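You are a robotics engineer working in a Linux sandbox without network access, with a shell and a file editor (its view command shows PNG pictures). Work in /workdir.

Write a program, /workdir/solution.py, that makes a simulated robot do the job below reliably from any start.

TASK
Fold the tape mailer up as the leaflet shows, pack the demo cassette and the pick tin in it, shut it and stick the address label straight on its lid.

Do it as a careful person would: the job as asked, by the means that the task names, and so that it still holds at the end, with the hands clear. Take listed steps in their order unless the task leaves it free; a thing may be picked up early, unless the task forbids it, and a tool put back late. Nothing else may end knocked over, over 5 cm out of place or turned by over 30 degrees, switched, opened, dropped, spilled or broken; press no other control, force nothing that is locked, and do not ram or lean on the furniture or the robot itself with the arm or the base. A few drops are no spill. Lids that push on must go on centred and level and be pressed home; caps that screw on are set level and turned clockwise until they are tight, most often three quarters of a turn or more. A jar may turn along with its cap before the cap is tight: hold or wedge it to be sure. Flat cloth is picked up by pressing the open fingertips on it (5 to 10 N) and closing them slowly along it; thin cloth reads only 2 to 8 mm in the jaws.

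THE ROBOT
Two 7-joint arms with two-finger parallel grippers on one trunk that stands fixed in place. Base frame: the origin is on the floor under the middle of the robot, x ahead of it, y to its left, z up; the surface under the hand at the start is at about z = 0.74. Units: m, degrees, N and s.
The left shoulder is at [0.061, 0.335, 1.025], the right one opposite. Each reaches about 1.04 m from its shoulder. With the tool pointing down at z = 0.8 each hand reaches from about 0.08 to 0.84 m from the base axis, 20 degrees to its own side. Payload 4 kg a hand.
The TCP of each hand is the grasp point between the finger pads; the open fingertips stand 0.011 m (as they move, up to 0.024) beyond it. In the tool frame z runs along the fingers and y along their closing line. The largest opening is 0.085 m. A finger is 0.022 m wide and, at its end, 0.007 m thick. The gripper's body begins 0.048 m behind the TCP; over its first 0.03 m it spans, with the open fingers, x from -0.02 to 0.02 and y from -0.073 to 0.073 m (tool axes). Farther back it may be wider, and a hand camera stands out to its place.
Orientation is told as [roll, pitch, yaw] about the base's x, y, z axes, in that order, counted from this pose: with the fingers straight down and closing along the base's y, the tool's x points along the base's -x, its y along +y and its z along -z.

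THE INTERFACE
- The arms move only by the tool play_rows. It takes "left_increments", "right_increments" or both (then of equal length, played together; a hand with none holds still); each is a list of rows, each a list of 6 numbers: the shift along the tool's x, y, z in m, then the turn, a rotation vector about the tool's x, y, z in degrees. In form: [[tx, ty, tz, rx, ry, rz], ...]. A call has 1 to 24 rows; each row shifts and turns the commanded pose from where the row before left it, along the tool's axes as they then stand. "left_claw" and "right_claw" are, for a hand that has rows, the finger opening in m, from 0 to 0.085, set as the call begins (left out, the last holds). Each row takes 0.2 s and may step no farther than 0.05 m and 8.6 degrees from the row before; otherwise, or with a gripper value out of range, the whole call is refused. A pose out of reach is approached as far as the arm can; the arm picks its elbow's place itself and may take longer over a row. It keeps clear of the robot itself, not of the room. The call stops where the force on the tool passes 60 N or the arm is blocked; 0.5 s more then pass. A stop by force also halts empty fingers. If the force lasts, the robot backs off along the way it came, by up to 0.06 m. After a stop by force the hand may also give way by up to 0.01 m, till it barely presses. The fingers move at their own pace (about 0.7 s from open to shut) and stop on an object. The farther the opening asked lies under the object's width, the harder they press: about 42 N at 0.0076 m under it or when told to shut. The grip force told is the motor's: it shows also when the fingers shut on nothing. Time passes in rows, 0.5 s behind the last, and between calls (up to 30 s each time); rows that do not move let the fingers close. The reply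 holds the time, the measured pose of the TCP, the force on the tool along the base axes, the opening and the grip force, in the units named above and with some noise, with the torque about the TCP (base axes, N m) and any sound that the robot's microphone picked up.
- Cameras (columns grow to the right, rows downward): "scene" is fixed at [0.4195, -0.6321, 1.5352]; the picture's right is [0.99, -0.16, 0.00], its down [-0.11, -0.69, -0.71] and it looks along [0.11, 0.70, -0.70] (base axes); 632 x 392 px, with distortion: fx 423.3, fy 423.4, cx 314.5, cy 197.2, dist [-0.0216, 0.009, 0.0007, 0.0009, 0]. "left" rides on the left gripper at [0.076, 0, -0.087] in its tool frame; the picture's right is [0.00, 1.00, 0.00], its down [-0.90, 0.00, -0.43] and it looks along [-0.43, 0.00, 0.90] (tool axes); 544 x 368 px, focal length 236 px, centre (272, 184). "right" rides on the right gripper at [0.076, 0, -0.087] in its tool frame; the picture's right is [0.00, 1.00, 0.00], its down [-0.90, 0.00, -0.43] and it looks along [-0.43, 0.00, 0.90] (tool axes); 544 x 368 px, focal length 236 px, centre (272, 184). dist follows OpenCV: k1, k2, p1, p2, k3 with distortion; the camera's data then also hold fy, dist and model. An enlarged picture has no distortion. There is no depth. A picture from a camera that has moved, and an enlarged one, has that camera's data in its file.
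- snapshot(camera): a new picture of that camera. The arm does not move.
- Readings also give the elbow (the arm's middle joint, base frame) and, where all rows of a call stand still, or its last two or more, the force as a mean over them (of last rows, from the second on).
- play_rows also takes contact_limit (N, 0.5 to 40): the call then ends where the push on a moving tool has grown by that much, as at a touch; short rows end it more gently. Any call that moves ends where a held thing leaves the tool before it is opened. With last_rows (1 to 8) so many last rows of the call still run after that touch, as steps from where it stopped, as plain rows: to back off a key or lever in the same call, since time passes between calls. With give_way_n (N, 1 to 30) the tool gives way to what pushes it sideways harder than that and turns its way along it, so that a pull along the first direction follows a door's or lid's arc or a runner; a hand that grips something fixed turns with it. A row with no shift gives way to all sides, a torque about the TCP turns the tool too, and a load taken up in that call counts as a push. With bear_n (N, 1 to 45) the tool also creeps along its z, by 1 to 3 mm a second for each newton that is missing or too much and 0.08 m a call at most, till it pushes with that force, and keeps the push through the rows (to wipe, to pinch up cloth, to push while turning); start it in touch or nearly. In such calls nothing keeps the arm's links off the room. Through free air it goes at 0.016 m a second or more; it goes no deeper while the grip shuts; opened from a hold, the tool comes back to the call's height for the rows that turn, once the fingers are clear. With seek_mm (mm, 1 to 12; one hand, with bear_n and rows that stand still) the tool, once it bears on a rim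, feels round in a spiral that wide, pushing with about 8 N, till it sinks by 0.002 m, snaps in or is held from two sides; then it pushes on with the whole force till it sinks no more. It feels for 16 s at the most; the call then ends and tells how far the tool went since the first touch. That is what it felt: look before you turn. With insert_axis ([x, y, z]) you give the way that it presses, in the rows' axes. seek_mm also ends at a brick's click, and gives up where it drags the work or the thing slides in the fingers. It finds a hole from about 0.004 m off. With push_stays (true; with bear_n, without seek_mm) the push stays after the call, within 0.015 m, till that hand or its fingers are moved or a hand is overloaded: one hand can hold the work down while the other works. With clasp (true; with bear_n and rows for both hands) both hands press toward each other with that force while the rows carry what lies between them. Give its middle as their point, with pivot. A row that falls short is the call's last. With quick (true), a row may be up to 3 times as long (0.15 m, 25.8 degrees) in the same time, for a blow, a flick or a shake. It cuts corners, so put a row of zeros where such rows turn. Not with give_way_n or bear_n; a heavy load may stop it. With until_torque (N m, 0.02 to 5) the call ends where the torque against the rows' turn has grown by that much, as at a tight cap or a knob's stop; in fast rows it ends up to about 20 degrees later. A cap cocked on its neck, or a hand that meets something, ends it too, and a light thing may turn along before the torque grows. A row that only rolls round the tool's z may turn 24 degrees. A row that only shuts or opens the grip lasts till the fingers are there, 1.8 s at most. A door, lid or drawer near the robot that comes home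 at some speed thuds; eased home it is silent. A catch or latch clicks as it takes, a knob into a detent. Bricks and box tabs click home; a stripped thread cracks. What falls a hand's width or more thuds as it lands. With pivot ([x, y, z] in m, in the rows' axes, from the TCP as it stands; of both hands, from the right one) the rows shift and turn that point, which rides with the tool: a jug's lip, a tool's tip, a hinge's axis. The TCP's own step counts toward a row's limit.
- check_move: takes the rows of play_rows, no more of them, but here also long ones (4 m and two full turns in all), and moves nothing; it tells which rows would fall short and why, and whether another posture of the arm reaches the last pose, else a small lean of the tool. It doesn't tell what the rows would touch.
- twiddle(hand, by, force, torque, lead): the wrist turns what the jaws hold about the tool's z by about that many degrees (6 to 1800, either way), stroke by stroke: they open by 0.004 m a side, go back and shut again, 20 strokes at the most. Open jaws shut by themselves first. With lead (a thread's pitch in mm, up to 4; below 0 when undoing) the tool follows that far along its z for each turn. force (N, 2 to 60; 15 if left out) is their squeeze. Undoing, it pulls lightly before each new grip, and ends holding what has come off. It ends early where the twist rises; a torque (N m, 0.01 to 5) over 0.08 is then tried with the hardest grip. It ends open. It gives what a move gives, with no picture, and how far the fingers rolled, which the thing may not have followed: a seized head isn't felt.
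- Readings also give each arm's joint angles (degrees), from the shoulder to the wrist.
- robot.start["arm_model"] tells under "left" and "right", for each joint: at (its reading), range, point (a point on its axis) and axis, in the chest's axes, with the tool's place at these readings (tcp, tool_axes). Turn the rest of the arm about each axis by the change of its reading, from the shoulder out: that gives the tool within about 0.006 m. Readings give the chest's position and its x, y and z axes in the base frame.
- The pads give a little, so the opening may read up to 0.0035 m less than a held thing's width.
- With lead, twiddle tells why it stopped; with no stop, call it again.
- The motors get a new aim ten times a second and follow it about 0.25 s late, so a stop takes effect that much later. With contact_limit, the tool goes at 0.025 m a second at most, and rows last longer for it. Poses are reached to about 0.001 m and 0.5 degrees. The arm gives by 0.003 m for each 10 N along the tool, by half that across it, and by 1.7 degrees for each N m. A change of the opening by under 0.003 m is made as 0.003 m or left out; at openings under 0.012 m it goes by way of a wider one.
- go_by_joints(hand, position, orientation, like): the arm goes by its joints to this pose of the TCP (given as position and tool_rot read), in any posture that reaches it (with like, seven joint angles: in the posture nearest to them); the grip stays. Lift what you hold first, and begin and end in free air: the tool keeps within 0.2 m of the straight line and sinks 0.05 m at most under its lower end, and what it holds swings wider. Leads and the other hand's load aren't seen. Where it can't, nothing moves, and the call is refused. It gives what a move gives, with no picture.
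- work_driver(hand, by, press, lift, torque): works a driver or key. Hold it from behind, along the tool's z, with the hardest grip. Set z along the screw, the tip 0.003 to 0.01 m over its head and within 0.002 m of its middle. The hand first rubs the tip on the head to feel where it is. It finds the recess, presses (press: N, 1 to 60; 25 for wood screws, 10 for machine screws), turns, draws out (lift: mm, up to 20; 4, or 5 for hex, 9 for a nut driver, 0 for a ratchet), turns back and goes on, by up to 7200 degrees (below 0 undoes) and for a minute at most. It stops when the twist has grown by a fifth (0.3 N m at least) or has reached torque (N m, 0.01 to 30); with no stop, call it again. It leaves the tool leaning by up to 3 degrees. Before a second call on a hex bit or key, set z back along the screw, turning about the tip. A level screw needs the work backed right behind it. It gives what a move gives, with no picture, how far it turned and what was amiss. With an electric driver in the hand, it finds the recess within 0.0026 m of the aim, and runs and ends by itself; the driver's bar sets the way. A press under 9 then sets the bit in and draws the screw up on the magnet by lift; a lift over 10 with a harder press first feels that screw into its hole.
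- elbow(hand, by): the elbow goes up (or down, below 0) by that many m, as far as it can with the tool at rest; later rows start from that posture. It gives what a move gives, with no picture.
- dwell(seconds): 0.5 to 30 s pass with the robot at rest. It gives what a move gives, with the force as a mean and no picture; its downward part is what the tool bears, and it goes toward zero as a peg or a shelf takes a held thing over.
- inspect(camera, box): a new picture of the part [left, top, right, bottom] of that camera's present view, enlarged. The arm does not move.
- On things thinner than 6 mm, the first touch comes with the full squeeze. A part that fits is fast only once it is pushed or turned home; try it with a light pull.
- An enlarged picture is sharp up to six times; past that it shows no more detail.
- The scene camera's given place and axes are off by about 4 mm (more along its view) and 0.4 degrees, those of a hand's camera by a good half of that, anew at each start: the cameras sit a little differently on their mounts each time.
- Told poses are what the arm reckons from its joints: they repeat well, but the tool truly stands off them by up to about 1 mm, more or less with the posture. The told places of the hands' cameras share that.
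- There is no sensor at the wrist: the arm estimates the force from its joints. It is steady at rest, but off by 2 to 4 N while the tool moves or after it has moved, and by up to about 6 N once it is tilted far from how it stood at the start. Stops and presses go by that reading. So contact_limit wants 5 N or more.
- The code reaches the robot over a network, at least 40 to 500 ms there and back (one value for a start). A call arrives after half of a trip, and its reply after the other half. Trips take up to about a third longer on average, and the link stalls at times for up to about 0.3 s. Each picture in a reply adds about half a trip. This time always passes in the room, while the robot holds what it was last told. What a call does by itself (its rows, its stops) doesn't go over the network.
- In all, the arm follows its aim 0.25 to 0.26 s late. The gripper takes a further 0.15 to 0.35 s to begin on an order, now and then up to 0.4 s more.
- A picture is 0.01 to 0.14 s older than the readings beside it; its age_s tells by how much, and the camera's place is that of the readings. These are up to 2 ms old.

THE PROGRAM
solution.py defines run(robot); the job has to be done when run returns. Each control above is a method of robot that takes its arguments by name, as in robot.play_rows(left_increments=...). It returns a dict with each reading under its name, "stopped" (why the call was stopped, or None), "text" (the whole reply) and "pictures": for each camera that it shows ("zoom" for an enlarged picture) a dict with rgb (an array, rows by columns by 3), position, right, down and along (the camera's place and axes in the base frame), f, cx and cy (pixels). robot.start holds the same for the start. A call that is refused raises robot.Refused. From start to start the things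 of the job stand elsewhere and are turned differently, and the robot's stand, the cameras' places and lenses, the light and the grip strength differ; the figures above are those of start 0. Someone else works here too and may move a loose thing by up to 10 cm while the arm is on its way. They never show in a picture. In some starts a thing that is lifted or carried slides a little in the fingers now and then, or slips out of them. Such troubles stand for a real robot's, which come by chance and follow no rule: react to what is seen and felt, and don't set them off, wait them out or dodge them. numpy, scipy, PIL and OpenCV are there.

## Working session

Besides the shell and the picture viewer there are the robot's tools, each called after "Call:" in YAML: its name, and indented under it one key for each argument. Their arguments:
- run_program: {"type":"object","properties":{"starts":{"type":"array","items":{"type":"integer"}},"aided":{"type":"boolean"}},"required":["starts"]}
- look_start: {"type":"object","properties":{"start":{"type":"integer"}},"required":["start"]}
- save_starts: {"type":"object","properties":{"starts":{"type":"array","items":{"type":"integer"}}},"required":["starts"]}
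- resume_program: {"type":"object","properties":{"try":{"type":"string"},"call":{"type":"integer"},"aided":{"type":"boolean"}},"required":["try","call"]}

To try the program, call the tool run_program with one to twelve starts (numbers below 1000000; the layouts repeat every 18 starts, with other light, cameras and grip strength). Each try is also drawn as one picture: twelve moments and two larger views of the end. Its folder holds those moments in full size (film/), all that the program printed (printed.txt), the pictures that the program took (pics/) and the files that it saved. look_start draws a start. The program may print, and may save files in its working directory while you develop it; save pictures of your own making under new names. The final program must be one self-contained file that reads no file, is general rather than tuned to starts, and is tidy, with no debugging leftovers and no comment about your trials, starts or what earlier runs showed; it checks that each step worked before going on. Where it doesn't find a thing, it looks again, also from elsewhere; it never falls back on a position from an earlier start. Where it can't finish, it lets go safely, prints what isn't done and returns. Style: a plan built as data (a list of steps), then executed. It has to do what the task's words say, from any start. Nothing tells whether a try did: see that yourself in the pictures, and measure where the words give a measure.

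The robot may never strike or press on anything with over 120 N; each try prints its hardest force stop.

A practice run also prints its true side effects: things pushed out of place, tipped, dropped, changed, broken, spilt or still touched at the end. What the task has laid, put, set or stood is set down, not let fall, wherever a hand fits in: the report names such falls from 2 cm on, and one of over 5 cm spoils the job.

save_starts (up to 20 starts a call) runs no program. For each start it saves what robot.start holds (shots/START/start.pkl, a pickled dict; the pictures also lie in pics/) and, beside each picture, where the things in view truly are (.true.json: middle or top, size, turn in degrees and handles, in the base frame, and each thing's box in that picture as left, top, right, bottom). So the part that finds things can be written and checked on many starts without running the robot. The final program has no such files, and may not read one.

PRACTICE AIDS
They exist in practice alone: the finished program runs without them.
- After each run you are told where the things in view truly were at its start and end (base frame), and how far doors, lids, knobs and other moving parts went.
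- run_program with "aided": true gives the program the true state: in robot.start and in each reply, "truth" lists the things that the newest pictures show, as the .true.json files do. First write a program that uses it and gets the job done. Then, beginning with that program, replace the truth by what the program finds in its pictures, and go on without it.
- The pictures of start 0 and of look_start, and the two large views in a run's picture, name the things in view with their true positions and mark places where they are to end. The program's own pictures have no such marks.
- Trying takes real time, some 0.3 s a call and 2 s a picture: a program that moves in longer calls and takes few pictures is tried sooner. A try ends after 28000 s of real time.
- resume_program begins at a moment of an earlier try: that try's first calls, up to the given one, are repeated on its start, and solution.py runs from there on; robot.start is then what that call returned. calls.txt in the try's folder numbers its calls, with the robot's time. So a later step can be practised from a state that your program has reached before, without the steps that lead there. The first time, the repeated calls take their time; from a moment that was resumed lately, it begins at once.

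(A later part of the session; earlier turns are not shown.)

```bash
cd /workdir/src; cat p5_motions.py
```

```text
# -------------------------------------------------------------------------------------- motions
# A motion takes the hands and the mailer's folds. Card springs back, so each fold is taken well
# past its place and held there for a moment.

GLANCE = 'look where the held mailer is'
FRONT = -Y
LID_TOP = 56.0


def lookout(hand, back=10):
    s = SIDE[hand]
    return tip_at((150 * s, back, 200), lean(28 * s), FRONT)


class Flap(namedtuple('Flap', 'hinge out length camera')):
    """A panel that is turned up about a hinge on the table; r runs outward from the hinge."""

    def place(self, r, z):
        return self.hinge + self.out * r + Z * z

    def pad(self, r, z):
        """The open jaws, with the pad of the outer finger here."""
        return tip_at(self.place(r, z), tilted(self.out, 10), self.camera, 30, self.out)

    def tip(self, r, z, tilt=15):
        return tip_at(self.place(r, z), tilted(self.out, tilt), self.camera)

    def behind(self, r, angle):
        """The shut fingertips behind the panel when it stands at this angle."""
        if angle < 100:
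            return self.tip(r * cos(angle) + 12, r * sin(angle), np.interp(angle, [50, 90], [18, 12]))
        return tip_against(self.place(r * cos(angle), CARD / 2 + r * sin(angle)), self.out * sin(angle) - Z * cos(angle),
                           tilted(self.out, 12), self.camera)


def front_flap(x, camera):
    return Flap(np.array([x, -49, 0]), -Y, 55.3, camera)


def tuck_flap(hand):
    return Flap(np.array([12 * SIDE[hand], 198.6, 0]), Y, 49, SIDE[hand] * X)


def hover(arms, folds, hand, flap):
    arms.go(hand, flap.pad(flap.length + 7, 130), gap=30, step=45)


def hold_down(arms, folds, hand, spot, up, camera=FRONT, height=110, force=20):
    """Press the card on the table with the shut fingertips."""
    on = tip_on(np.array([*spot, CARD]), Z, up, camera)
    arms.go(hand, on.shifted(Z * height), on.shifted(Z * 8), gap=0, step=45)
    arms.hold(hand, on, force)


def hold_side(arms, folds, hand, height=110):
    hold_down(arms, folds, hand, (115 * SIDE[hand], -24), lean(45 * SIDE[hand]), height=height)


def tip_up(arms, hand, flap, push):
    """Push a pad against a flat panel's edge and lift it by friction, part of the way. Tells whether it came along."""
    length = flap.length
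    arms.go(hand, flap.pad(length + 8, 9))
    arms.go(hand, flap.pad(length + 7, -2), step=6)
    flap = flap._replace(hinge=flap.hinge + Z * np.clip(arms.give(hand)[2] - 3.5, -2, 1))
    arms.go(hand, flap.pad(length + 7, -0.5), flap.pad(length - 5, -0.5), step=4)
    flap = flap._replace(hinge=flap.hinge + flap.out * np.clip(arms.give(hand) @ flap.out - 3.4, -3, 3))
    arms.go(hand, *[flap.pad((length - push + less) * cos(angle), (length - push + less) * sin(angle) + min(angle / 10, 2) - 0.5)
                    for angle, less in ((2, 0), (6, 0), (10, 0), (15, 0), (21, 0), (28, 1), (35, 2), (43, 3))])
    came = arms.is_loaded(hand)
    arms.go(hand, flap.pad(length * cos(43) + 6, length * sin(43) + 3), flap.pad(length + 8, length * sin(43)))
    return came


def pry(arms, hand, flap, lifted, push=10.5):
    """Stand a flat panel up between the open jaws: tip it up, so that a finger gets under its edge."""
    length = flap.length
    arms.go(hand, flap.pad(length + 8, 110), flap.pad(length + 8, 39), gap=30, step=45)
    if lifted < 10 and not any(tip_up(arms, hand, flap, push + more) for more in (0, 1.5, 2.5)):
        raise Failed('the edge of the card did not come up')
    arms.go(hand, flap.pad(length + 8, 4),
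            *[flap.pad(length * cos(angle) - depth * sin(10) - np.interp(angle, [26, 55], [2, 0]),
                       CARD / 2 + length * sin(angle) - depth * cos(10))
              for angle, depth in ((16, 11), (26, 10), (36, 9), (46, 8), (55, 8), (64, 10), (72, 15), (82, 24))])


def pry_front_wall(arms, folds, hand, flap):
    pry(arms, hand, flap, folds['front'])
    arms.go(hand, flap.pad(63, 64), flap.pad(63, 130))


def crease_front_wall(arms, folds, hand, flap):
    arms.go(hand, flap.tip(72, 130), flap.tip(72, 64), flap.tip(72, 13), gap=0)
    path = [flap.behind(45, angle) for angle in (30, 45, 60, 75, 90, 102, 116, 130, 142, 153)]
    arms.go(hand, *path)
    arms.wait(4)
    arms.go(hand, *path[-3:4:-1], flap.tip(16, 62), flap.tip(30, 130))


def lift_back_wall(arms, folds, hand):
    """Pry the tuck flap up as a handle and draw the lid and the back wall up by it."""
    holder, flap = OTHER[hand], tuck_flap(hand)

    def holding(angle):
        slope = 80 + 0.3 * max(0, angle - 60)
        reach = 150.3 * np.array([0, cos(angle), sin(angle)]) + 25 * np.array([0, cos(slope), sin(slope)])
        return tip_at(reach + (flap.hinge[0], 49, CARD / 2), tilted(Y, 90 - slope), flap.camera)

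    pry(arms, hand, flap, folds['tuck'])
    arms.go(hand, holding(0))
    arms.pinch(hand, 1, 4.5)
    arms.relax(holder)
    arms.go(holder, arms.here(holder).shifted(Z * 30), step=45)
    hold_side(arms, folds, holder, height=38)
    arms.go(hand, *map(holding, (4, 8, 14, 22, 30, 40, 50, 60, 70, 80, 90, 75, 60)))
    arms.go(hand, holding(60), holding(60), holding(60).backed(50), gap=40)


def crease_back_wall(arms, folds, hand):
    wall = Flap(49 * Y, Y, 198.6, SIDE[hand] * X)
    arms.go(hand, wall.tip(150, 205, 12), wall.tip(195, 150, 14), wall.tip(185, 70, 18), wall.tip(155, 50, 20), gap=0, step=40)
    path = [wall.behind(138, angle) for angle in (28, 40, 52, 64, 78, 90, 100, 110, 118)]
    path += [wall.behind(r, angle) for r, angle in ((120, 124), (95, 128), (70, 130), (46, 132), (46, 144), (46, 158))]
    arms.go(hand, *path)
    arms.wait(4)
    above = wall.tip(55, 230, 12)
    arms.go(hand, *path[-2:4:-1], wall.tip(45, 140, 12), above, above.shifted(SIDE[hand] * X * 130))


def fold_ear(arms, folds, hand, wall):
    """Sweep an ear in with the fingertips, low down, so that its wall stays up."""
    s, q = SIDE[hand], 1 if wall == 'back' else -1
    if folds[f'{hand} {wall} ear'] > 70:
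        return

    def behind(angle, slope, r=31):
        along, inward = np.array([0, q * cos(slope), sin(slope)]), np.array([0, -q * sin(slope), cos(slope)])
        point = (80 * s, 49 * q, CARD / 2) + along * 13 + (s * X * cos(angle) + inward * sin(angle)) * r
        return tip_against(point, s * X * sin(angle) - inward * cos(angle), lean(48 * s, -8) if q > 0 else lean(42 * s), FRONT)

    start, end = behind(-30, 86, 36), behind(60, 84)
    arms.go(hand, start.backed(60, 50), start.backed(50), start, gap=0, step=40)
    path = [behind(*place) for place in ((-10, 87, 36), (10, 90, 35), (30, 90, 33), (50, 90), (70, 89), (90, 88),
                                         (110, 86), (130, 84), (143, 82), (153, 80))]
    arms.go(hand, *path)
    arms.wait(4)
    arms.go(hand, path[6], path[5], end, end.backed(50), end.backed(60, 50))


def square_walls(arms, folds, hand):
    """Nudge the front and the back wall upright again, so that the ears lie under the side's top."""
    s = SIDE[hand]
    if folds[f'{OTHER[hand]} outer wall'] > 75:
        return
    places = [(120, -20, 90, 0), (110, -95, 80, 0), (62, -95, 42, 0), (62, -58, 42, 0), (62, -95, 44, 0), (110, -95, 80, 0),
              (150, 0, 100, -10), (150, 115, 90, -10), (95, 115, 85, -10), (95, 57, 92, -5), (95, 95, 95, -10), (160, 95, 100, -10)]
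    arms.go(hand, *[tip_at((s * x, y, z), lean(42 * s, forward), FRONT) for x, y, z, forward in places], gap=0)


def roll_side(arms, folds, hand):
    """Raise a side by its inner wall and roll it over the ears, till it stands between the jaws."""
    s = SIDE[hand]
    out = s * X

    def holding(angle, slope, r=35):
        point = (s * (83.5 + 61 * cos(angle) + r * cos(slope)), -24, CARD / 2 + 60 * sin(angle) + r * sin(slope))
        return tip_at(point, tilted(out, 90 - slope), FRONT)

    def inner_pad(x, z, tilt):
        return tip_at((s * x, -2, z), tilted(out, tilt), FRONT, 45, -out)

    def outer_pad(z, tilt, gap=45):
        return tip_at((85 * s, 0, z), lean(s * tilt, (tilt - 45) / 4.5), FRONT, gap, out)

    raised = folds[f'{hand} outer wall']
    if raised < 10:
        pry(arms, hand, Flap(np.array([143 * s, -24, 0]), out, 55, FRONT),
            folds[f'{hand} wall top'] + folds[f'{hand} inner wall'], push=8.5)
        arms.go(hand, holding(1, 80))
        arms.pinch(hand, 1, 4.5)
        r = 35 - arms.bear(hand, holding(0, 93), 17)       # so that the inner wall's own crease takes the bend
        arms.go(hand, *[holding(angle, 96, r) for angle in range(0, 81, 10)])
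        arms.go(hand, holding(70, 93), holding(58, 87), holding(48, 78), holding(45, 75).backed(40), gap=45)
    if raised > 80:
        return arms.go(hand, outer_pad(130, 10, 40), outer_pad(70, 10, 40).shifted(out * 10), outer_pad(30, 10, 40).shifted(out * 10), gap=40)
    way_in = [(195, 115, 15), (195, 38, 18), (170, 48, 22)] if 10 <= raised < 32 else [(176, 115, 15), (172, 60, 22)]
    arms.go(hand, *[inner_pad(*place) for place in way_in], gap=45)
    arms.go(hand, *[inner_pad(*place) for place in ((150, 62, 27), (125, 69, 35), (100, 75, 42), (78, 74, 45), (60, 69, 45), (50, 63, 45))])
    arms.go(hand, outer_pad(25, 45), outer_pad(21, 35), outer_pad(19, 24))
    arms.go(hand, *[outer_pad(21, 10, 26)] * 2, gap=26)
    if arms.give(hand)[2] > 6:
        raise Failed('a finger is on top of the side')


def click_side(arms, folds, hand):
    """Squeeze a rolled side while the other hand presses on its top, till its tab clicks into the base."""
    s, presser = SIDE[hand], OTHER[hand]

    def astride(x):
        return tip_at((s * x, -19, 37), lean(0, -31), FRONT)

    def on_top(x, z, forward=13):
        return tip_on(np.array([s * x, 13, z]), Z, lean(-48 * s, -forward), FRONT)

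    def work(*strokes):
        for gap, rows in strokes:
            if not arms.clicked:
                arms.go(hand, *[astride(79.5 if gap < 10 else 78)] * rows, gap=gap)

    arms.go(hand, tip_at((72 * s, -4, 28), lean(0, -12), FRONT), astride(71), gap=28)
    arms.go(hand, *[astride(76)] * 3, gap=15)
    if presser in arms.gripping:
        arms.let_go(presser, 50)
        arms.go(presser, tip_on(np.array([-40 * s, 0, 100]), Z, lean(-30 * s, -20), FRONT), on_top(-10, 85, 20), gap=0, step=40)
    else:
        arms.relax(presser)
        arms.go(presser, on_top(-10, 50, 15), step=40)
    arms.go(presser, on_top(40, 76, 17), on_top(84, 72), step=40)
    for x, force in ((84, 26), (84, 32), (85.5, 36), (84, 38), (85, 38)):
        arms.go(presser, on_top(x, 66))
        arms.hold(presser, on_top(x, 58), force)
        missed = not arms.is_loaded(presser)
        work((14, 6), (5, 3))
        if arms.width(hand) < 11.5:          # the tab is over its slot; if not, it gets there once the press ends
            work((14, 6), (22, 10), (5, 3))
        arms.relax(presser)
        if arms.clicked or missed:
            break
    arms.go(presser, on_top(x, 68), on_top(60, 70, 17), on_top(0, 80, 24), on_top(-80, 100, 24))
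    arms.go(hand, *[astride(80)] * 7, astride(80).backed(70), gap=30 if arms.clicked else 85)


Grip = namedtuple('Grip', 'hand way_in gap widths')


def front_wall_grips(folds):
    """Upright, or leaning along the wall for a longer reach."""
    y, grips = -49 - 35 * cos(folds['front']), []
    for hand, s, (along, inward, low) in itertools.product(SIDE, (1, -1), ((0, 0, 26), (30, 8, 33))):
        places = ((y - 25, 150), (y - 25, low + 44), (y - 3, low + 40), (y + 2, low), (-49 + low * sin(inward), low))
        way_in = [tip_at((24 * s + (z - low) * sin(along * s), y, z), lean(along * s, inward), -s * X) for y, z in places]
        grips.append(Grip(hand, way_in, 35, (1, 4.5)))
    return grips


def side_wall_grip(hand, forward=16):
    astride = tip_at((80.4 * SIDE[hand], -14, 33), lean(0, -forward), FRONT)
    return Grip(hand, [astride.backed(90), astride.backed(35), astride], 32, (7.5, 13))


def take(arms, grip):
    arms.go(grip.hand, *grip.way_in, gap=grip.gap, step=40)
    arms.pinch(grip.hand, *grip.widths)


def hold_side_wall(arms, folds, hand, forward=16):
    take(arms, side_wall_grip(hand, forward))
    arms.raise_elbow(hand)
    arms.press(hand, arms.here(hand), 6, step=5)


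def lay_cassette(arms, folds, hand, camera):
    """The fingers do not fit beside a flat cassette: stand it against the back wall and lower it on one pad."""
    def holding(tilt, forward=0, rise=0):
        point = (0, 46 - 8.5 * cos(tilt) - 57 * sin(tilt) - forward, CARD + 8.5 * sin(tilt) + 57 * cos(tilt) + rise)
        return tip_at(point, tilted(FRONT, tilt), camera, 17)

    def propping(slope, depth, tilt):
        point = (0, 43.5 - 17 * sin(slope) - 70 * cos(slope) + depth * sin(tilt), CARD + 70 * sin(slope) - depth * cos(tilt))
        return tip_at(point, tilted(FRONT, tilt), camera, 40, FRONT)

    above = holding(10, 85, 120)
    arms.go(hand, above.shifted(SIDE[hand] * X * 170), above, holding(26, 25, 75), step=35)
    arms.expect_width(hand, 14, 20)
    arms.go(hand, holding(26, 14, 35), holding(26, 3, 10))
    arms.go(hand, holding(26), step=8)
    arms.jaws(hand, 40)
    arms.go(hand, *[propping(*place) for place in ((52, 12, 24), (42, 11, 21), (34, 10, 18), (27, 9, 16), (27, -12, 16))], step=8)
    arms.go(hand, propping(27, -100, 16), step=40)


def lay_tin(arms, folds, hand):
    """Set the tin on the cassette."""
    width = 58 if arms.width(hand) > 49 else 40

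    def holding(y, z):
        return tip_at((0, y, z), lean(0, -12), FRONT, width)

    arms.go(hand, holding(-50, 150).shifted(SIDE[hand] * X * 170), holding(-40, 110), step=35)
    arms.expect_width(hand, width - 4, width + 3)
    arms.go(hand, holding(-10, 70), holding(2, 34))
    arms.go(hand, holding(2, 25.5), step=6)
    arms.jaws(hand, width + 12)
    arms.go(hand, holding(-8, 70), holding(-40, 130), step=40)


def fold_wing(arms, folds, hand):
    s = SIDE[hand]

    def behind(angle):
        point = np.array([s * (72.5 + 33 * cos(angle)), 50.3 - 33 * sin(angle), 93])
        return tip_against(point, np.array([s * sin(angle), cos(angle), 0]), lean(45 * s, -np.interp(angle, [60, 130], [0, 16])), FRONT)

    arms.go(hand, behind(-18).backed(60, 60), behind(-18).backed(50), behind(-18), gap=0, step=40)
    arms.go(hand, *map(behind, (-5, 8, 20, 35, 50, 70, 90, 110, 130, 150)))
    arms.wait(3)
    arms.go(hand, *map(behind, (125, 100, 75)), behind(70).backed(50), behind(70).backed(60, 50))


def hold_corner(arms, folds, hand):
    """Hold the tray by the outer corner of a side wall, clear of the lid."""
    out = SIDE[hand] * X
    on = tip_at(out * 81.5 + Z * 55.5, tilted(out, 55), FRONT, 30, -out)
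    arms.go(hand, on.backed(50, 30), on.shifted(Z * 8), gap=30, step=45)
    arms.press(hand, on, 11, creep=0.35, step=6)


def on_lid(x, closed, r):
    """The point r up the lid, and its outer normal, when it has closed by this angle."""
    return np.array([x, 48.4 - r * sin(closed), 56.6 + r * cos(closed)]), np.array([0, cos(closed), sin(closed)])


def on_tuck(x, closed, angle, r):
    slope = closed + angle
    return on_lid(x, closed, 95)[0] + r * np.array([0, -sin(slope), cos(slope)]), np.array([0, cos(slope), sin(slope)])


def fold_tuck(arms, folds, hand):
    """Bend the tuck flap down by its edge; a push on its face would fold the lid instead."""
    x, closed = 10 * SIDE[hand], folds['back'] + folds['lid'] - 90

    def on_edge(angle, closed=-1, rise=0):
        return tip_at(on_tuck(x, closed, angle - closed, 48.6)[0] + Z * (rise - 1), Z, FRONT)

    start = closed + folds['tuck']
    arms.go(hand, on_edge(start, closed, 45), on_edge(start, closed, 9), gap=0, step=40)
    arms.go(hand, on_edge(start, closed), *[on_edge(angle, np.interp(angle, [start, 90], [closed, -1]))
                                            for angle in np.linspace(start + 6, 90, 6)], step=8)
    arms.go(hand, *[tip_against(*on_tuck(x, -1, angle, 40), Z, FRONT) for angle in (103, 118)], step=8)
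    arms.wait(2)
    arms.go(hand, on_edge(90), on_edge(60), tip_at((x, 10, 225), Z, FRONT), step=20)


def close_lid(arms, folds, hand):
    """With one finger before the tuck flap and one behind the lid, bring the flap down inside the front wall."""
    s = SIDE[hand]
    x, camera = -15 * s, s * X

    def before_tuck(closed, angle, r, tilt, gap=40):
        return tip_against(*on_tuck(x, closed, angle, r), tilted(FRONT, tilt), camera, gap, FRONT)

    def round_both(closed, gap, angle=116, r=35):
        (point, normal), (corner, outward) = on_tuck(x, closed, angle, r), on_lid(x, closed, 95)
        pad = point + normal * CARD / 2 - corner
        tilt = next(tilt for tilt in np.arange(-45, 50, 0.5) if (pad + gap * np.array([0, cos(tilt), sin(tilt)])) @ outward > CARD / 2)
        return before_tuck(closed, angle, r, tilt, gap)

    def behind_lid(closed, r, tilt):
        return tip_against(*on_lid(x, closed, r), tilted(FRONT, tilt), camera, 58, Y)

    start = before_tuck(0, 52, 39, -22)
    arms.go(hand, start.shifted(Z * 45), start, gap=40, step=40)
    arms.go(hand, before_tuck(1, 70, 39, -26), before_tuck(2, 86, 38, -30), before_tuck(2, 100, 37, -33),
            *[round_both(closed, 40) for closed in (2, 10, 19, 28)], step=15)
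    arms.go(hand, *[round_both(closed, 49) for closed in (31, 38, 45)], gap=49, step=15)
    arms.go(hand, round_both(48, 58), round_both(55, 58, 116, 34), round_both(62, 58, 114, 33), round_both(68, 58, 111, 31),
            gap=58, step=12)
    arms.go(hand, behind_lid(70, 49, 0), behind_lid(74, 59, -10), behind_lid(81, 67, -14), behind_lid(93, 71, -14), step=15)
    arms.go(hand, behind_lid(92, 71, -14).shifted(Z * 40), step=15)


def press_home(arms, folds, hand):
    """Press the lid down at its front, and level the top of the side wall."""
    s = SIDE[hand]
    for x, y in ((0, -34), (83 * s, 0)):
        above = tip_at((x, y, LID_TOP + 12), Z, s * X)
        arms.go(hand, above.shifted(Z * 18), above, gap=0)
        arms.press(hand, above.shifted(Z * -12), 6, creep=0.35, step=6)
        arms.relax(hand)
    arms.go(hand, above.shifted(Z * 60))


LABEL_CORNER = np.array([28, -19, 0])
LABEL_PLACE = Frame(20, 0, LID_TOP, 180)       # as the leaflet shows it


def label_grip(azimuth):
    """The level hand at the label's free corner, in the label's frame."""
    return tip_at(LABEL_CORNER, level(azimuth), level(azimuth + 90))


def tipped(grip, pitch, roll, rise=0, pivot=LABEL_CORNER):
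    """The hand when it has pitched the label about its short side and rolled it about its long one."""
    tip = turn(-Y, pitch) @ turn(-X, roll)
    return Pose(pivot + tip @ (grip.at - pivot) + Z * rise, tip @ grip.axes)


def peel_label(arms, hand, grip):
    """Pinch the corner that stands off the feeder and peel the label up."""
    arms.go(hand, tip_at((60, -80, 60), tilted((1, -0.5, 0), 60), np.array([0.3, 1, 1])),
            tipped(grip, 12, 10, 40).backed(30), tipped(grip, 4, 10).backed(30), gap=20, step=40)
    arms.go(hand, tipped(grip, 4, 10), step=10)
    arms.pinch(hand, 0, 2)
    arms.go(hand, tipped(grip, 4, 18, 8), tipped(grip, 4, 22, 20), tipped(grip, 4, 15, 40), step=4)
    arms.go(hand, tipped(grip, 10, 0, 65), step=25)


def lay_label(arms, folds, hand, grip):
    """Set the label's far end on the lid, pin it there with the other hand and draw the fingers out from under it."""
    pin = OTHER[hand]

    def laying(rise):
        return LABEL_PLACE.pose(tipped(grip, 26, 0, rise, pivot=-40 * X))

    def pinning(rise):
        return tip_on(np.array([47, 0, LID_TOP + rise]), Z, lean(25), FRONT)

    arms.go(hand, laying(50), laying(15), step=25)
    arms.go(hand, laying(-1), step=4)
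    arms.go(pin, pinning(40), pinning(10), gap=0)
    arms.go(pin, pinning(-3), step=3)
    arms.jaws(hand, 14)
    arms.go(hand, laying(-1).backed(30), step=4)
    arms.go(hand, laying(60).backed(100))
    arms.go(pin, pinning(30), step=10)


def press_label(arms, folds, hand):
    """Dab the label down all over; a wipe would drag the box."""
    dabs = [tip_on(LABEL_PLACE.points([x, y, rise]), Z, lean(8 * SIDE[hand]), FRONT)
            for x in (-28, 0, 28) for y in (0, -17, 17) for rise in (6, -3, -3, 6)]
    arms.go(hand, dabs[0].shifted(Z * 25), gap=0)
    arms.go(hand, *dabs, step=10)
```

```bash
cd /workdir/src; cat p6_job.py
```

```text
# ------------------------------------------------------------------------------------------ job

SPOTS = np.arange(50, 131, 8), np.arange(400, 760, 12), np.arange(-240, 300, 12)      # yaws, xs, ys
SLIDE_COST = 0.25


class Job:
    """What is known of the table and the mailer, and the ways to find out more."""

    def __init__(self, robot):
        self.robot, self.arms = robot, Arms(robot)
        self.mounts = {hand: np.zeros(6) for hand in SIDE}
        self.folds = dict.fromkeys(HINGES, 0.0)
        self.tints, self.things, self.ratings, self.views, self.locked_sides = {}, {}, {}, [], set()
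        self.mailer = self.room = self.label_grip = None

    def view(self, hand):
        pieces = [piece @ pose.axes.T + pose.at for name, pose in zip(SIDE, map(self.arms.measured, SIDE))
                  for piece in hand_pieces(round(self.arms.width(name)))]
        view = View(hand, self.robot.snapshot(camera=hand)['pictures'][hand], self.mounts[hand], pieces)
        return view.balance(self.tints[hand]) if self.tints else view

    def views_from(self, poses, frame=BASE):
        """Take the hands to these poses in free air, and take a picture with each."""
        self.arms.frame = frame
        self.arms.move({hand: [pose, pose] for hand, pose in poses.items()}, dict.fromkeys(poses, 0), 45)
        self.arms.take_stock(poses)
        self.arms.frame = self.mailer
        return [self.view(hand) for hand in poses]

    def views_of_mailer(self, back):
        yaw = self.mailer.yaw if self.faces_robot() else 90
        return self.views_from({hand: lookout(hand, back) for hand in SIDE}, Frame(*self.mailer.origin, yaw))

    def faces_robot(self):
        return abs(wrap(self.mailer.yaw - 90)) < 45

    def believe(self, values):
        self.mailer, self.folds = unpack(values)
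        self.arms.frame = self.mailer

    def spread(self, shift, changed=()):
        return np.array([shift, shift, 0.01, shift / 2] + [10 if hinge in changed else 3 if self.folds[hinge] > 10 else 1.5
                                                           for hinge in HINGES])

    def look(self, hoped=None):
        """Find the mailer and its folds again; hoped tells the folds that may have changed."""
        hoped, self.views = hoped or {}, []
        for back in (10, 90, -60):
            self.views += self.views_of_mailer(back)
            if hoped and len(self.views) < 4:
                continue
            folding = [(4 + HINGES.index(hinge), np.arange(-10, 121, 8) - angle) for hinge, angle in hoped.items()]
            nudged = [(0, (-6, -4, -2, 2, 4, 6)), (1, (-6, -4, -2, 2, 4, 6)), (3, (-4, -2, 2, 4))]
            moved = [(0, np.arange(-112, 113, 8)), (1, np.arange(-112, 113, 8)), (3, np.arange(-32, 33, 4))]
            for options in (folding[:1] + nudged + folding, 3 * moved + nudged + folding):
                start = cover_card(self.views, pack(self.mailer, {**self.folds, **hoped}), options)
                values, _, agreeing = fit_mailer(self.views, start, self.spread(10, hoped))
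                if agreeing > 0.6:
                    return self.believe(values)
        raise Failed('the mailer was not made out')

    def glance(self):
        """See how a holding hand has shifted the mailer, without moving."""
        before = pack(self.mailer, self.folds)
        values, _, agreeing = fit_mailer([self.view(hand) for hand in SIDE], before, self.spread(3))
        if agreeing < 0.4 or np.linalg.norm(values[:2] - before[:2]) > 8:
            raise Failed('the mailer is not where it was')
        self.believe(values)

    def locate(self, thing, hand):
        """Look down on a thing where it was last seen, and from higher up if it is not there."""
        (x, y, _), yaw = self.things[thing].origin, self.things[thing].yaw
        for height, span in ((195, 125), (300, 250)):
            views = []
            for aside in (-40, 40):
                views += self.views_from({hand: tip_at((x - 50, y + aside, self.room.table + height), lean(-20), X)})
            top, contrast = find_thing(views, thing, self.room.table, (x, y), span)
            if contrast > 0.28:
                self.things[thing] = Frame(*top.origin, yaw + wrap(2 * (top.yaw - yaw)) / 2)
                return self.things[thing]
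        raise Failed(f'the {thing.name} was not found')

    def withdraw(self, all_hands=False):
        """Let go, the holding hand last; a hand that the other one blocks tries again after it."""
        arms = self.arms
        blocked = []
        for hand in sorted(SIDE, key=lambda hand: hand in arms.pressing):
            if hand in arms.pressing or hand in arms.gripping or (all_hands and arms.aim[hand].at[2] < TABLE_HEIGHT + 215):
                try:
                    arms.let_go(hand)
                except Failed:
                    blocked.append(hand)
        for hand in blocked:
            arms.let_go(hand)

    def play(self, motions):
        self.arms.frame = self.mailer
        for motion in motions:
            if motion is GLANCE:
                self.glance()
            else:
                motion(self.arms, self.folds)

    def cost(self, rehearsal):
        (x, y, _), yaw = self.mailer.origin, self.mailer.yaw
        return self.room.costs(rehearsal, [yaw], [x], [y]).item()

    def easiest(self, ways):
        """Of several lists of motions, the one that keeps farthest from every limit where the mailer lies."""
        if len(ways) == 1:
            return ways[0]
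        start = {hand: self.mailer.local(pose) for hand, pose in self.arms.aim.items()}
        alone = {motion: self.cost(Rehearsal([motion], self.folds, start)) for motion in filter(callable, set().union(*ways))}
        costs = np.array([sum(alone.get(motion, 0) for motion in way) for way in ways])
        tried = set()
        while (best := int(np.argmin(costs))) not in tried:
            tried.add(best)
            together = Rehearsal(ways[best], self.folds, start)
            costs[best] += dread(together.apart() - 8, 8) + dread(together.abreast(self.mailer) - 100, 40)
        return ways[best]

    def rehearse(self, steps):
        """Rate every spot on the table for each of these steps."""
        folds = dict(self.folds)
        for step in steps:
            rehearsals = [Rehearsal(way, folds, {hand: lookout(hand) for hand in SIDE}) for way in step.ways]
            costs = np.min([self.room.costs(rehearsal, *SPOTS) for rehearsal in rehearsals], axis=0)
            self.ratings[step] = rehearsals, costs + ((SPOTS[0] - 90) / 120)[:, None, None] ** 2
            folds.update({hinge: hoped for hinge, (hoped, _) in step.result.items()})

    def make_room(self, step):
        """Slide the mailer to the best spot for this step and those that follow, if that is worth it."""
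        steps = PLAN[PLAN.index(step):]
        self.rehearse(steps[:1] if self.ratings else steps)
        ahead, here, elsewhere = 0, 0, 0
        for later in reversed(steps):
            rehearsals, costs = self.ratings[later]
            ahead = costs + np.minimum(ahead, elsewhere)
            here = min(map(self.cost, rehearsals)) + min(here, elsewhere)
            elsewhere = ahead.min() + SLIDE_COST if later.slide else np.inf
        if here > elsewhere or not self.faces_robot():
            yaw, x, y = (grid[k] for grid, k in zip(SPOTS, np.unravel_index(np.argmin(ahead), ahead.shape)))
            self.slide(Frame(x, y, self.room.table, yaw))

    def slide(self, goal):
        """Draw the mailer over the table by a wall, with a new grip where the arm's reach ends."""
        arms = self.arms
        for _ in range(4):
            grips = [side_wall_grip(hand) for hand in SIDE if hand in self.locked_sides] or front_wall_grips(self.folds)
            held = grips[0].way_in[-1]
            cloud = underside(np.vstack([mailer_rims(BASE, self.folds)[0], hand_cloud(0) @ held.axes.T + held.at]), 14)
            path = self.room.route(self.mailer, goal, cloud, held.at)

            def in_reach(grip):
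                margins = np.minimum.accumulate([ease(grip.hand, frame.pose(grip.way_in[-1])) for frame in path])
                return np.sum(margins > 0), min(margins[-1], 60) - 200 * grip.way_in[-1].axes[2, 2]

            grip = max(grips, key=in_reach)
            path, idle = path[:max(in_reach(grip)[0], 2)], OTHER[grip.hand]
            aside = SIDE[idle] * (max(SIDE[idle] * frame.origin[1] for frame in path) + 300)
            arms.frame = BASE
            arms.go(idle, tip_at((430, aside, self.room.table + 240), Z, X), step=45)
            arms.frame = self.mailer
            take(arms, grip)
            arms.frame = BASE
            arms.go(grip.hand, *[frame.pose(grip.way_in[-1].shifted(Z * 0.6)) for frame in path[1:]], step=22)
            self.believe(pack(path[-1], self.folds))
            arms.go(grip.hand, *[grip.way_in[-1]] * 3, *grip.way_in[-2::-1], gap=grip.gap, step=40)
            self.look()
            if np.linalg.norm(self.mailer.origin - goal.origin) < 12 and abs(wrap(self.mailer.yaw - goal.yaw)) < 8:
                return
        raise Failed('the mailer could not be slid into place')


# ---------------------------------------------------------------------------------------- steps
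# A step has a name, an attempt at it, and a check that looks whether it is done.

class Survey:
    name = 'find the things on the table'

    def attempt(self, job):
        joints = {hand: job.arms.reading[f'{hand}_joint angles'][6] for hand in SIDE}
        wound = {hand: -SIDE[hand] * np.sign(joint) * (abs(joint) > 90) for hand, joint in joints.items()}
        views = []
        for x, y, azimuth, leaning in ((400, 230, 172, 0), (430, 200, 90, 0), (440, 170, 0, 0), (600, 330, 0, -25)):
            views += job.views_from({hand: tip_at((x, y * s, TABLE_HEIGHT + 320), lean(leaning), level(wound[hand] * azimuth))
                                     for hand, s in SIDE.items()})
        job.tints = {hand: table_tint([view for view in views if view.hand == hand]) for hand in SIDE}
        views = [view.balance(job.tints[view.hand]) for view in views]
        job.mailer = find_flat(views, looks_like_card, [panel.outline for panel in PANELS.values()], [TABLE_HEIGHT],
                               ((330, 820), (-350, 400)), 5, range(0, 360, 4))[0]
        views += job.views_of_mailer(10)
        values, _, agreeing = fit_mailer(views, pack(job.mailer, job.folds), np.array([20, 20, 3, 10] + [0.3] * len(HINGES)), job.mounts)
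        if agreeing < 0.6:
            raise Failed('the flat mailer was not found')
        job.believe(values)
        table = job.mailer.origin[2]
        tin = find_thing(views, TIN, table, (600, 0), 520)[0]
        cassette = find_thing(views, CASSETTE, table, tin.origin, 170)[0]
        label = facing_feeder(views, find_thing(views, LABEL, table, (500, -300), 280)[0])
        job.things = {TIN: tin, CASSETTE: cassette, LABEL: label}
        job.room = Room(views, job.mailer, [(tin, TIN.size), (cassette, (121, 17)), (label, LABEL.size),
                                            (Frame(*label.points(Y * 55), label.yaw), (120, 118))])

    def done(self, job):
        return job.room is not None


def facing_feeder(views, label):
    """The label's frame, turned so that the dark feeder lies toward its y."""
    patch = block((-30, 0, 30), (45, 65, 85), [0])

    def shade(frame):
        return np.median(np.concatenate([sample(view.pale, pixels)[sample(view.seen, pixels) > 0.9] for view in views
                                         for pixels in [view.project(frame.points(patch))]] + [[1]]))

    return min((Frame(*label.origin, label.yaw + half) for half in (0, 180)), key=shade)


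class Fold:
    """ways: lists of motions, of which the easiest is played. result: for each hinge, the angle hoped
    for and the least that will do. slide: whether the mailer can be slid to a better spot first."""

    def __init__(self, name, ways, result, slide=True):
        self.name, self.ways, self.result, self.slide = name, ways, result, slide

    def attempt(self, job):
        if self.slide:
            job.make_room(self)
        job.play(job.easiest(self.ways))

    def done(self, job):
        job.look({hinge: hoped for hinge, (hoped, _) in self.result.items()})
        return all(job.folds[hinge] >= least for hinge, (_, least) in self.result.items())


class RollSide(Fold):
    """A side is fast once its tab has clicked into the base. A click between two calls goes unheard,
    so a side that still stands after it was pressed a second time counts too."""

    def __init__(self, hand, ways):
        self.hand, self.hinges = hand, [f'{hand} {part}' for part in ('outer wall', 'wall top', 'inner wall')]
        super().__init__(f'roll the {hand} side over its ears', ways, dict(zip(self.hinges, ((90, 82), (89, 0), (91, 0)))))

    def attempt(self, job):
        job.arms.clicked = False
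        super().attempt(job)

    def done(self, job):
        outer = self.hinges[0]
        stood = job.folds[outer] > 82
        if not job.arms.clicked:
            job.look(dict(zip(self.hinges, (52, 41, 68))))
        if (job.arms.clicked or job.folds[outer] > 82) and super().done(job) and (job.arms.clicked or stood):
            job.locked_sides.add(self.hand)
        return self.hand in job.locked_sides


def shows(job, looks, size, frame):
    """The share of a level patch that looks so in the newest pictures."""
    patch = frame.points(block(*(np.linspace(-half, half, 9) for half in np.divide(size, 2)), [0]))
    return (sum(sample((looks(view) > 0) * view.seen, view.project(patch)).sum() for view in job.views)
            / max(sum(sample(view.seen, view.project(patch)).sum() for view in job.views), 1))


class Pack:
    """Take a thing from above and lay it in the tray."""

    hand, slide, result = 'left', True, {}

    def attempt(self, job):
        arms = job.arms
        job.make_room(self)
        hindered = None
        for _ in range(5):
            top = job.locate(self.thing, self.hand)
            grasp, width = max(self.grasps(top), key=lambda option: min(ease(self.hand, option[0]), 80)
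                               - option[1] / 2 - 60 * (option[1] == hindered))
            arms.frame = BASE
            high, opening = grasp.shifted(Z * (job.room.table + 205 - grasp.at[2])), min(85, width + 33)
            arms.go(self.hand, high, *[grasp.shifted(Z * 45)] * 2, gap=opening, step=40)
            if self.is_at(job.view(self.hand), top):
                arms.go(self.hand, grasp, step=15)
                try:
                    arms.pinch(self.hand, width - 4, width + 3)
                    break
                except Failed:
                    hindered = width
                    arms.jaws(self.hand, opening)
            arms.go(self.hand, grasp.shifted(Z * 45), high)
        else:
            raise Failed(f'the {self.thing.name} could not be gripped')
        arms.go(self.hand, grasp.shifted(Z * 8), grasp.shifted(Z * 20), high)
        arms.expect_width(self.hand, width - 4, width + 3)
        try:
            job.play(job.easiest(self.ways))
        except Failed:
            if self.hand in arms.gripping and arms.width(self.hand) > 10:
                arms.go(self.hand, arms.here(self.hand).shifted(Z * (high.at[2] - arms.aim[self.hand].at[2])))
                arms.frame = BASE
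                arms.go(self.hand, high, grasp.shifted(Z * 20))
                arms.go(self.hand, grasp, step=8)
            raise

    def done(self, job):
        job.look()
        return self.is_inside(job)


class PackCassette(Pack):
    name, thing = 'pack the cassette', CASSETTE
    ways = [[partial(lay_cassette, hand='left', camera=camera)] for camera in (-X, X)]

    def grasps(self, top):
        return [(top.pose(tip_at(-13 * Z, Z, camera, 17)), 17) for camera in (X, -X)]

    def is_at(self, view, top):
        return outlined(view, CASSETTE.size, top) > 0.87

    def is_inside(self, job):
        return shows(job, lambda view: -view.card, (70, 40), Frame(*job.mailer.points((0, 8, 20)), job.mailer.yaw)) > 0.4


class PackTin(Pack):
    name, thing = 'pack the pick tin', TIN
    ways = [[partial(lay_tin, hand='left')]]

    def grasps(self, top):
        return [(top.pose(tip_at(-12 * Z, tilted(level(azimuth), 12), level(azimuth), width)), width)
                for azimuth, width in ((0, 40), (90, 58), (180, 40), (270, 58))]

    def is_at(self, view, top):
        now, contrast = fit_top([view], looks_orange, TIN.size, top, 0.3)
        return contrast > 0.3 and np.linalg.norm(now.origin - top.origin) < 7

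    def is_inside(self, job):
        return shows(job, looks_orange, (40, 40), Frame(*job.mailer.points((0, 2, 38)), job.mailer.yaw)) > 0.3


class StickLabel:
    name, hand, slide, result = 'stick the label on', 'right', False, {}
    ways = [[partial(lay_label, hand='right', grip=label_grip(-8)), partial(press_label, hand='left')]]

    def attempt(self, job):
        if not (job.label_grip and self.measure(job)):
            feeder = job.arms.frame = job.locate(LABEL, self.hand)
            job.label_grip = max(map(label_grip, (-8, -20, -32)), key=lambda grip: min(ease(self.hand, feeder.pose(grip)), 130))
            peel_label(job.arms, self.hand, job.label_grip)
            if not self.measure(job):
                raise Failed('the label is not in the fingers')
        job.play([partial(lay_label, hand=self.hand, grip=job.label_grip), partial(press_label, hand=OTHER[self.hand])])

    def measure(self, job):
        """Hold the label over the lid and see from straight above how it lies in the fingers."""
        held = LABEL_PLACE.pose(job.label_grip).shifted(Z * 75)
        job.arms.frame = job.mailer
        job.arms.go(self.hand, held, gap=0)
        view, = job.views_from({OTHER[self.hand]: tip_at((30, 66, 210), Z, FRONT)}, job.mailer)
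        job.arms.go(OTHER[self.hand], lookout(OTHER[self.hand]))
        label = plain_top(view, LABEL.size, self.place(job, 72))
        if label:
            job.label_grip = Frame(*label.origin[:2], self.place(job, 75).origin[2], label.yaw).local(job.mailer.pose(held))
        return label

    def place(self, job, rise=0):
        return Frame(*job.mailer.points(LABEL_PLACE.origin + Z * rise), job.mailer.yaw + LABEL_PLACE.yaw)

    def done(self, job):
        job.look()
        label, contrast = fit_top(job.views, lambda view: -view.card, LABEL.size, self.place(job), 1)
        return contrast > 0.4 and abs(wrap(label.yaw - self.place(job).yaw)) < 5


# ----------------------------------------------------------------------------------------- plan

def front_wall_ways(motion, behind, force):
    """The blank lies at any angle, so either hand may work on any part of the wall, and the other may lean any way behind it."""
    ways = []
    for hand in SIDE:
        holds = {x: [partial(hold_down, hand=OTHER[hand], spot=(x, behind), up=tilted(level(azimuth), 40),
                             camera=level(azimuth + turned), force=force)
                     for azimuth in range(15, 166, 25) for turned in (90, 0, -90)] for x in (-45, 0, 45)}
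        for x, camera in itertools.product((-62, -24, 24, 62), (X, -X)):
            work = [partial(hover, hand=hand, flap=front_flap(x, camera)), GLANCE, partial(motion, hand=hand, flap=front_flap(x, camera))]
            ways += [[hold] + work for spot in holds if abs(spot - x) < 30 for hold in holds[spot]]
    return ways


def lifting_the_back(hand):
    s = SIDE[hand]
    return [partial(hold_down, hand=OTHER[hand], spot=(-24 * s, 168), up=lean(-40 * s, -12), force=28),
            partial(hover, hand=hand, flap=tuck_flap(hand)), GLANCE, partial(lift_back_wall, hand=hand)]


def creasing_the_back(hand):
    return [partial(hold_side, hand=OTHER[hand]), partial(crease_back_wall, hand=hand)]


def side_steps(hand, hold):
    ears = [hold, GLANCE] + [partial(fold_ear, hand=hand, wall=wall) for wall in ('front', 'back')]
    roll = [hold, GLANCE] + [partial(motion, hand=hand) for motion in (square_walls, roll_side, click_side)]
    return [Fold(f'turn the {hand} ears in', [ears], {f'{hand} {wall} ear': (81, 60) for wall in ('front', 'back')}),
            RollSide(hand, [roll])]


def wing_step(hand):
    motions = [partial(hold_side_wall, hand=OTHER[hand]), GLANCE, partial(fold_wing, hand=hand)]
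    return Fold(f'turn the {hand} wing in', [motions], {f'{hand} wing': (86, 67)})


HOLD_CORNER = [partial(hold_corner, hand='left'), GLANCE]

PLAN = [
    Survey(),
    Fold('lift the front wall', front_wall_ways(pry_front_wall, 0, 30), {'front': (42, 28)}, slide=False),
    Fold('stand the front wall up', front_wall_ways(crease_front_wall, 34, 20), {'front': (86, 82)}, slide=False),
    Fold('lift the back wall', list(map(lifting_the_back, SIDE)), {'back': (38, 18), 'tuck': (55, -20), 'lid': (3, -20)}),
    Fold('stand the back wall up', list(map(creasing_the_back, SIDE)), {'back': (86, 80), 'tuck': (25, -20), 'lid': (0, -20)}),
    *side_steps('left', partial(hold_down, hand='right', spot=(-20, -8), up=lean(-38, -10))),
    *side_steps('right', partial(hold_side_wall, hand='left', forward=24)),
    PackCassette(),
    PackTin(),
    wing_step('left'),
    wing_step('right'),
    Fold('bend the tuck flap', [HOLD_CORNER + [partial(fold_tuck, hand='right')]], {'tuck': (66, 55)}),
    Fold('shut the lid', [HOLD_CORNER + [partial(close_lid, hand='right'), partial(press_home, hand='right')]],
         {'lid': (90, 80), 'tuck': (88, 0)}),
    StickLabel(),
]
ATTEMPTS = 3


def carry_out(job, step):
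    for _ in range(ATTEMPTS):
        try:
            for hand in SIDE:
                job.arms.turn_shoulder_forward(hand)
            step.attempt(job)
            job.withdraw()
        except Failed as trouble:
            print(f'{step.name}: {trouble}')
            job.withdraw(all_hands=True)
        if step.done(job):
            return
    raise Failed(f'it did not work in {ATTEMPTS} attempts')


def run(robot):
    job = Job(robot)
    for k, step in enumerate(PLAN):
        try:
            carry_out(job, step)
        except (Failed, robot.Refused) as trouble:
            with contextlib.suppress(Failed, robot.Refused):
                job.withdraw(all_hands=True)
            print(f'Gave up ({trouble}). Not done:', '; '.join(left.name for left in PLAN[k:]))
            return
    print('The mailer is folded, packed, shut and labelled.')
```

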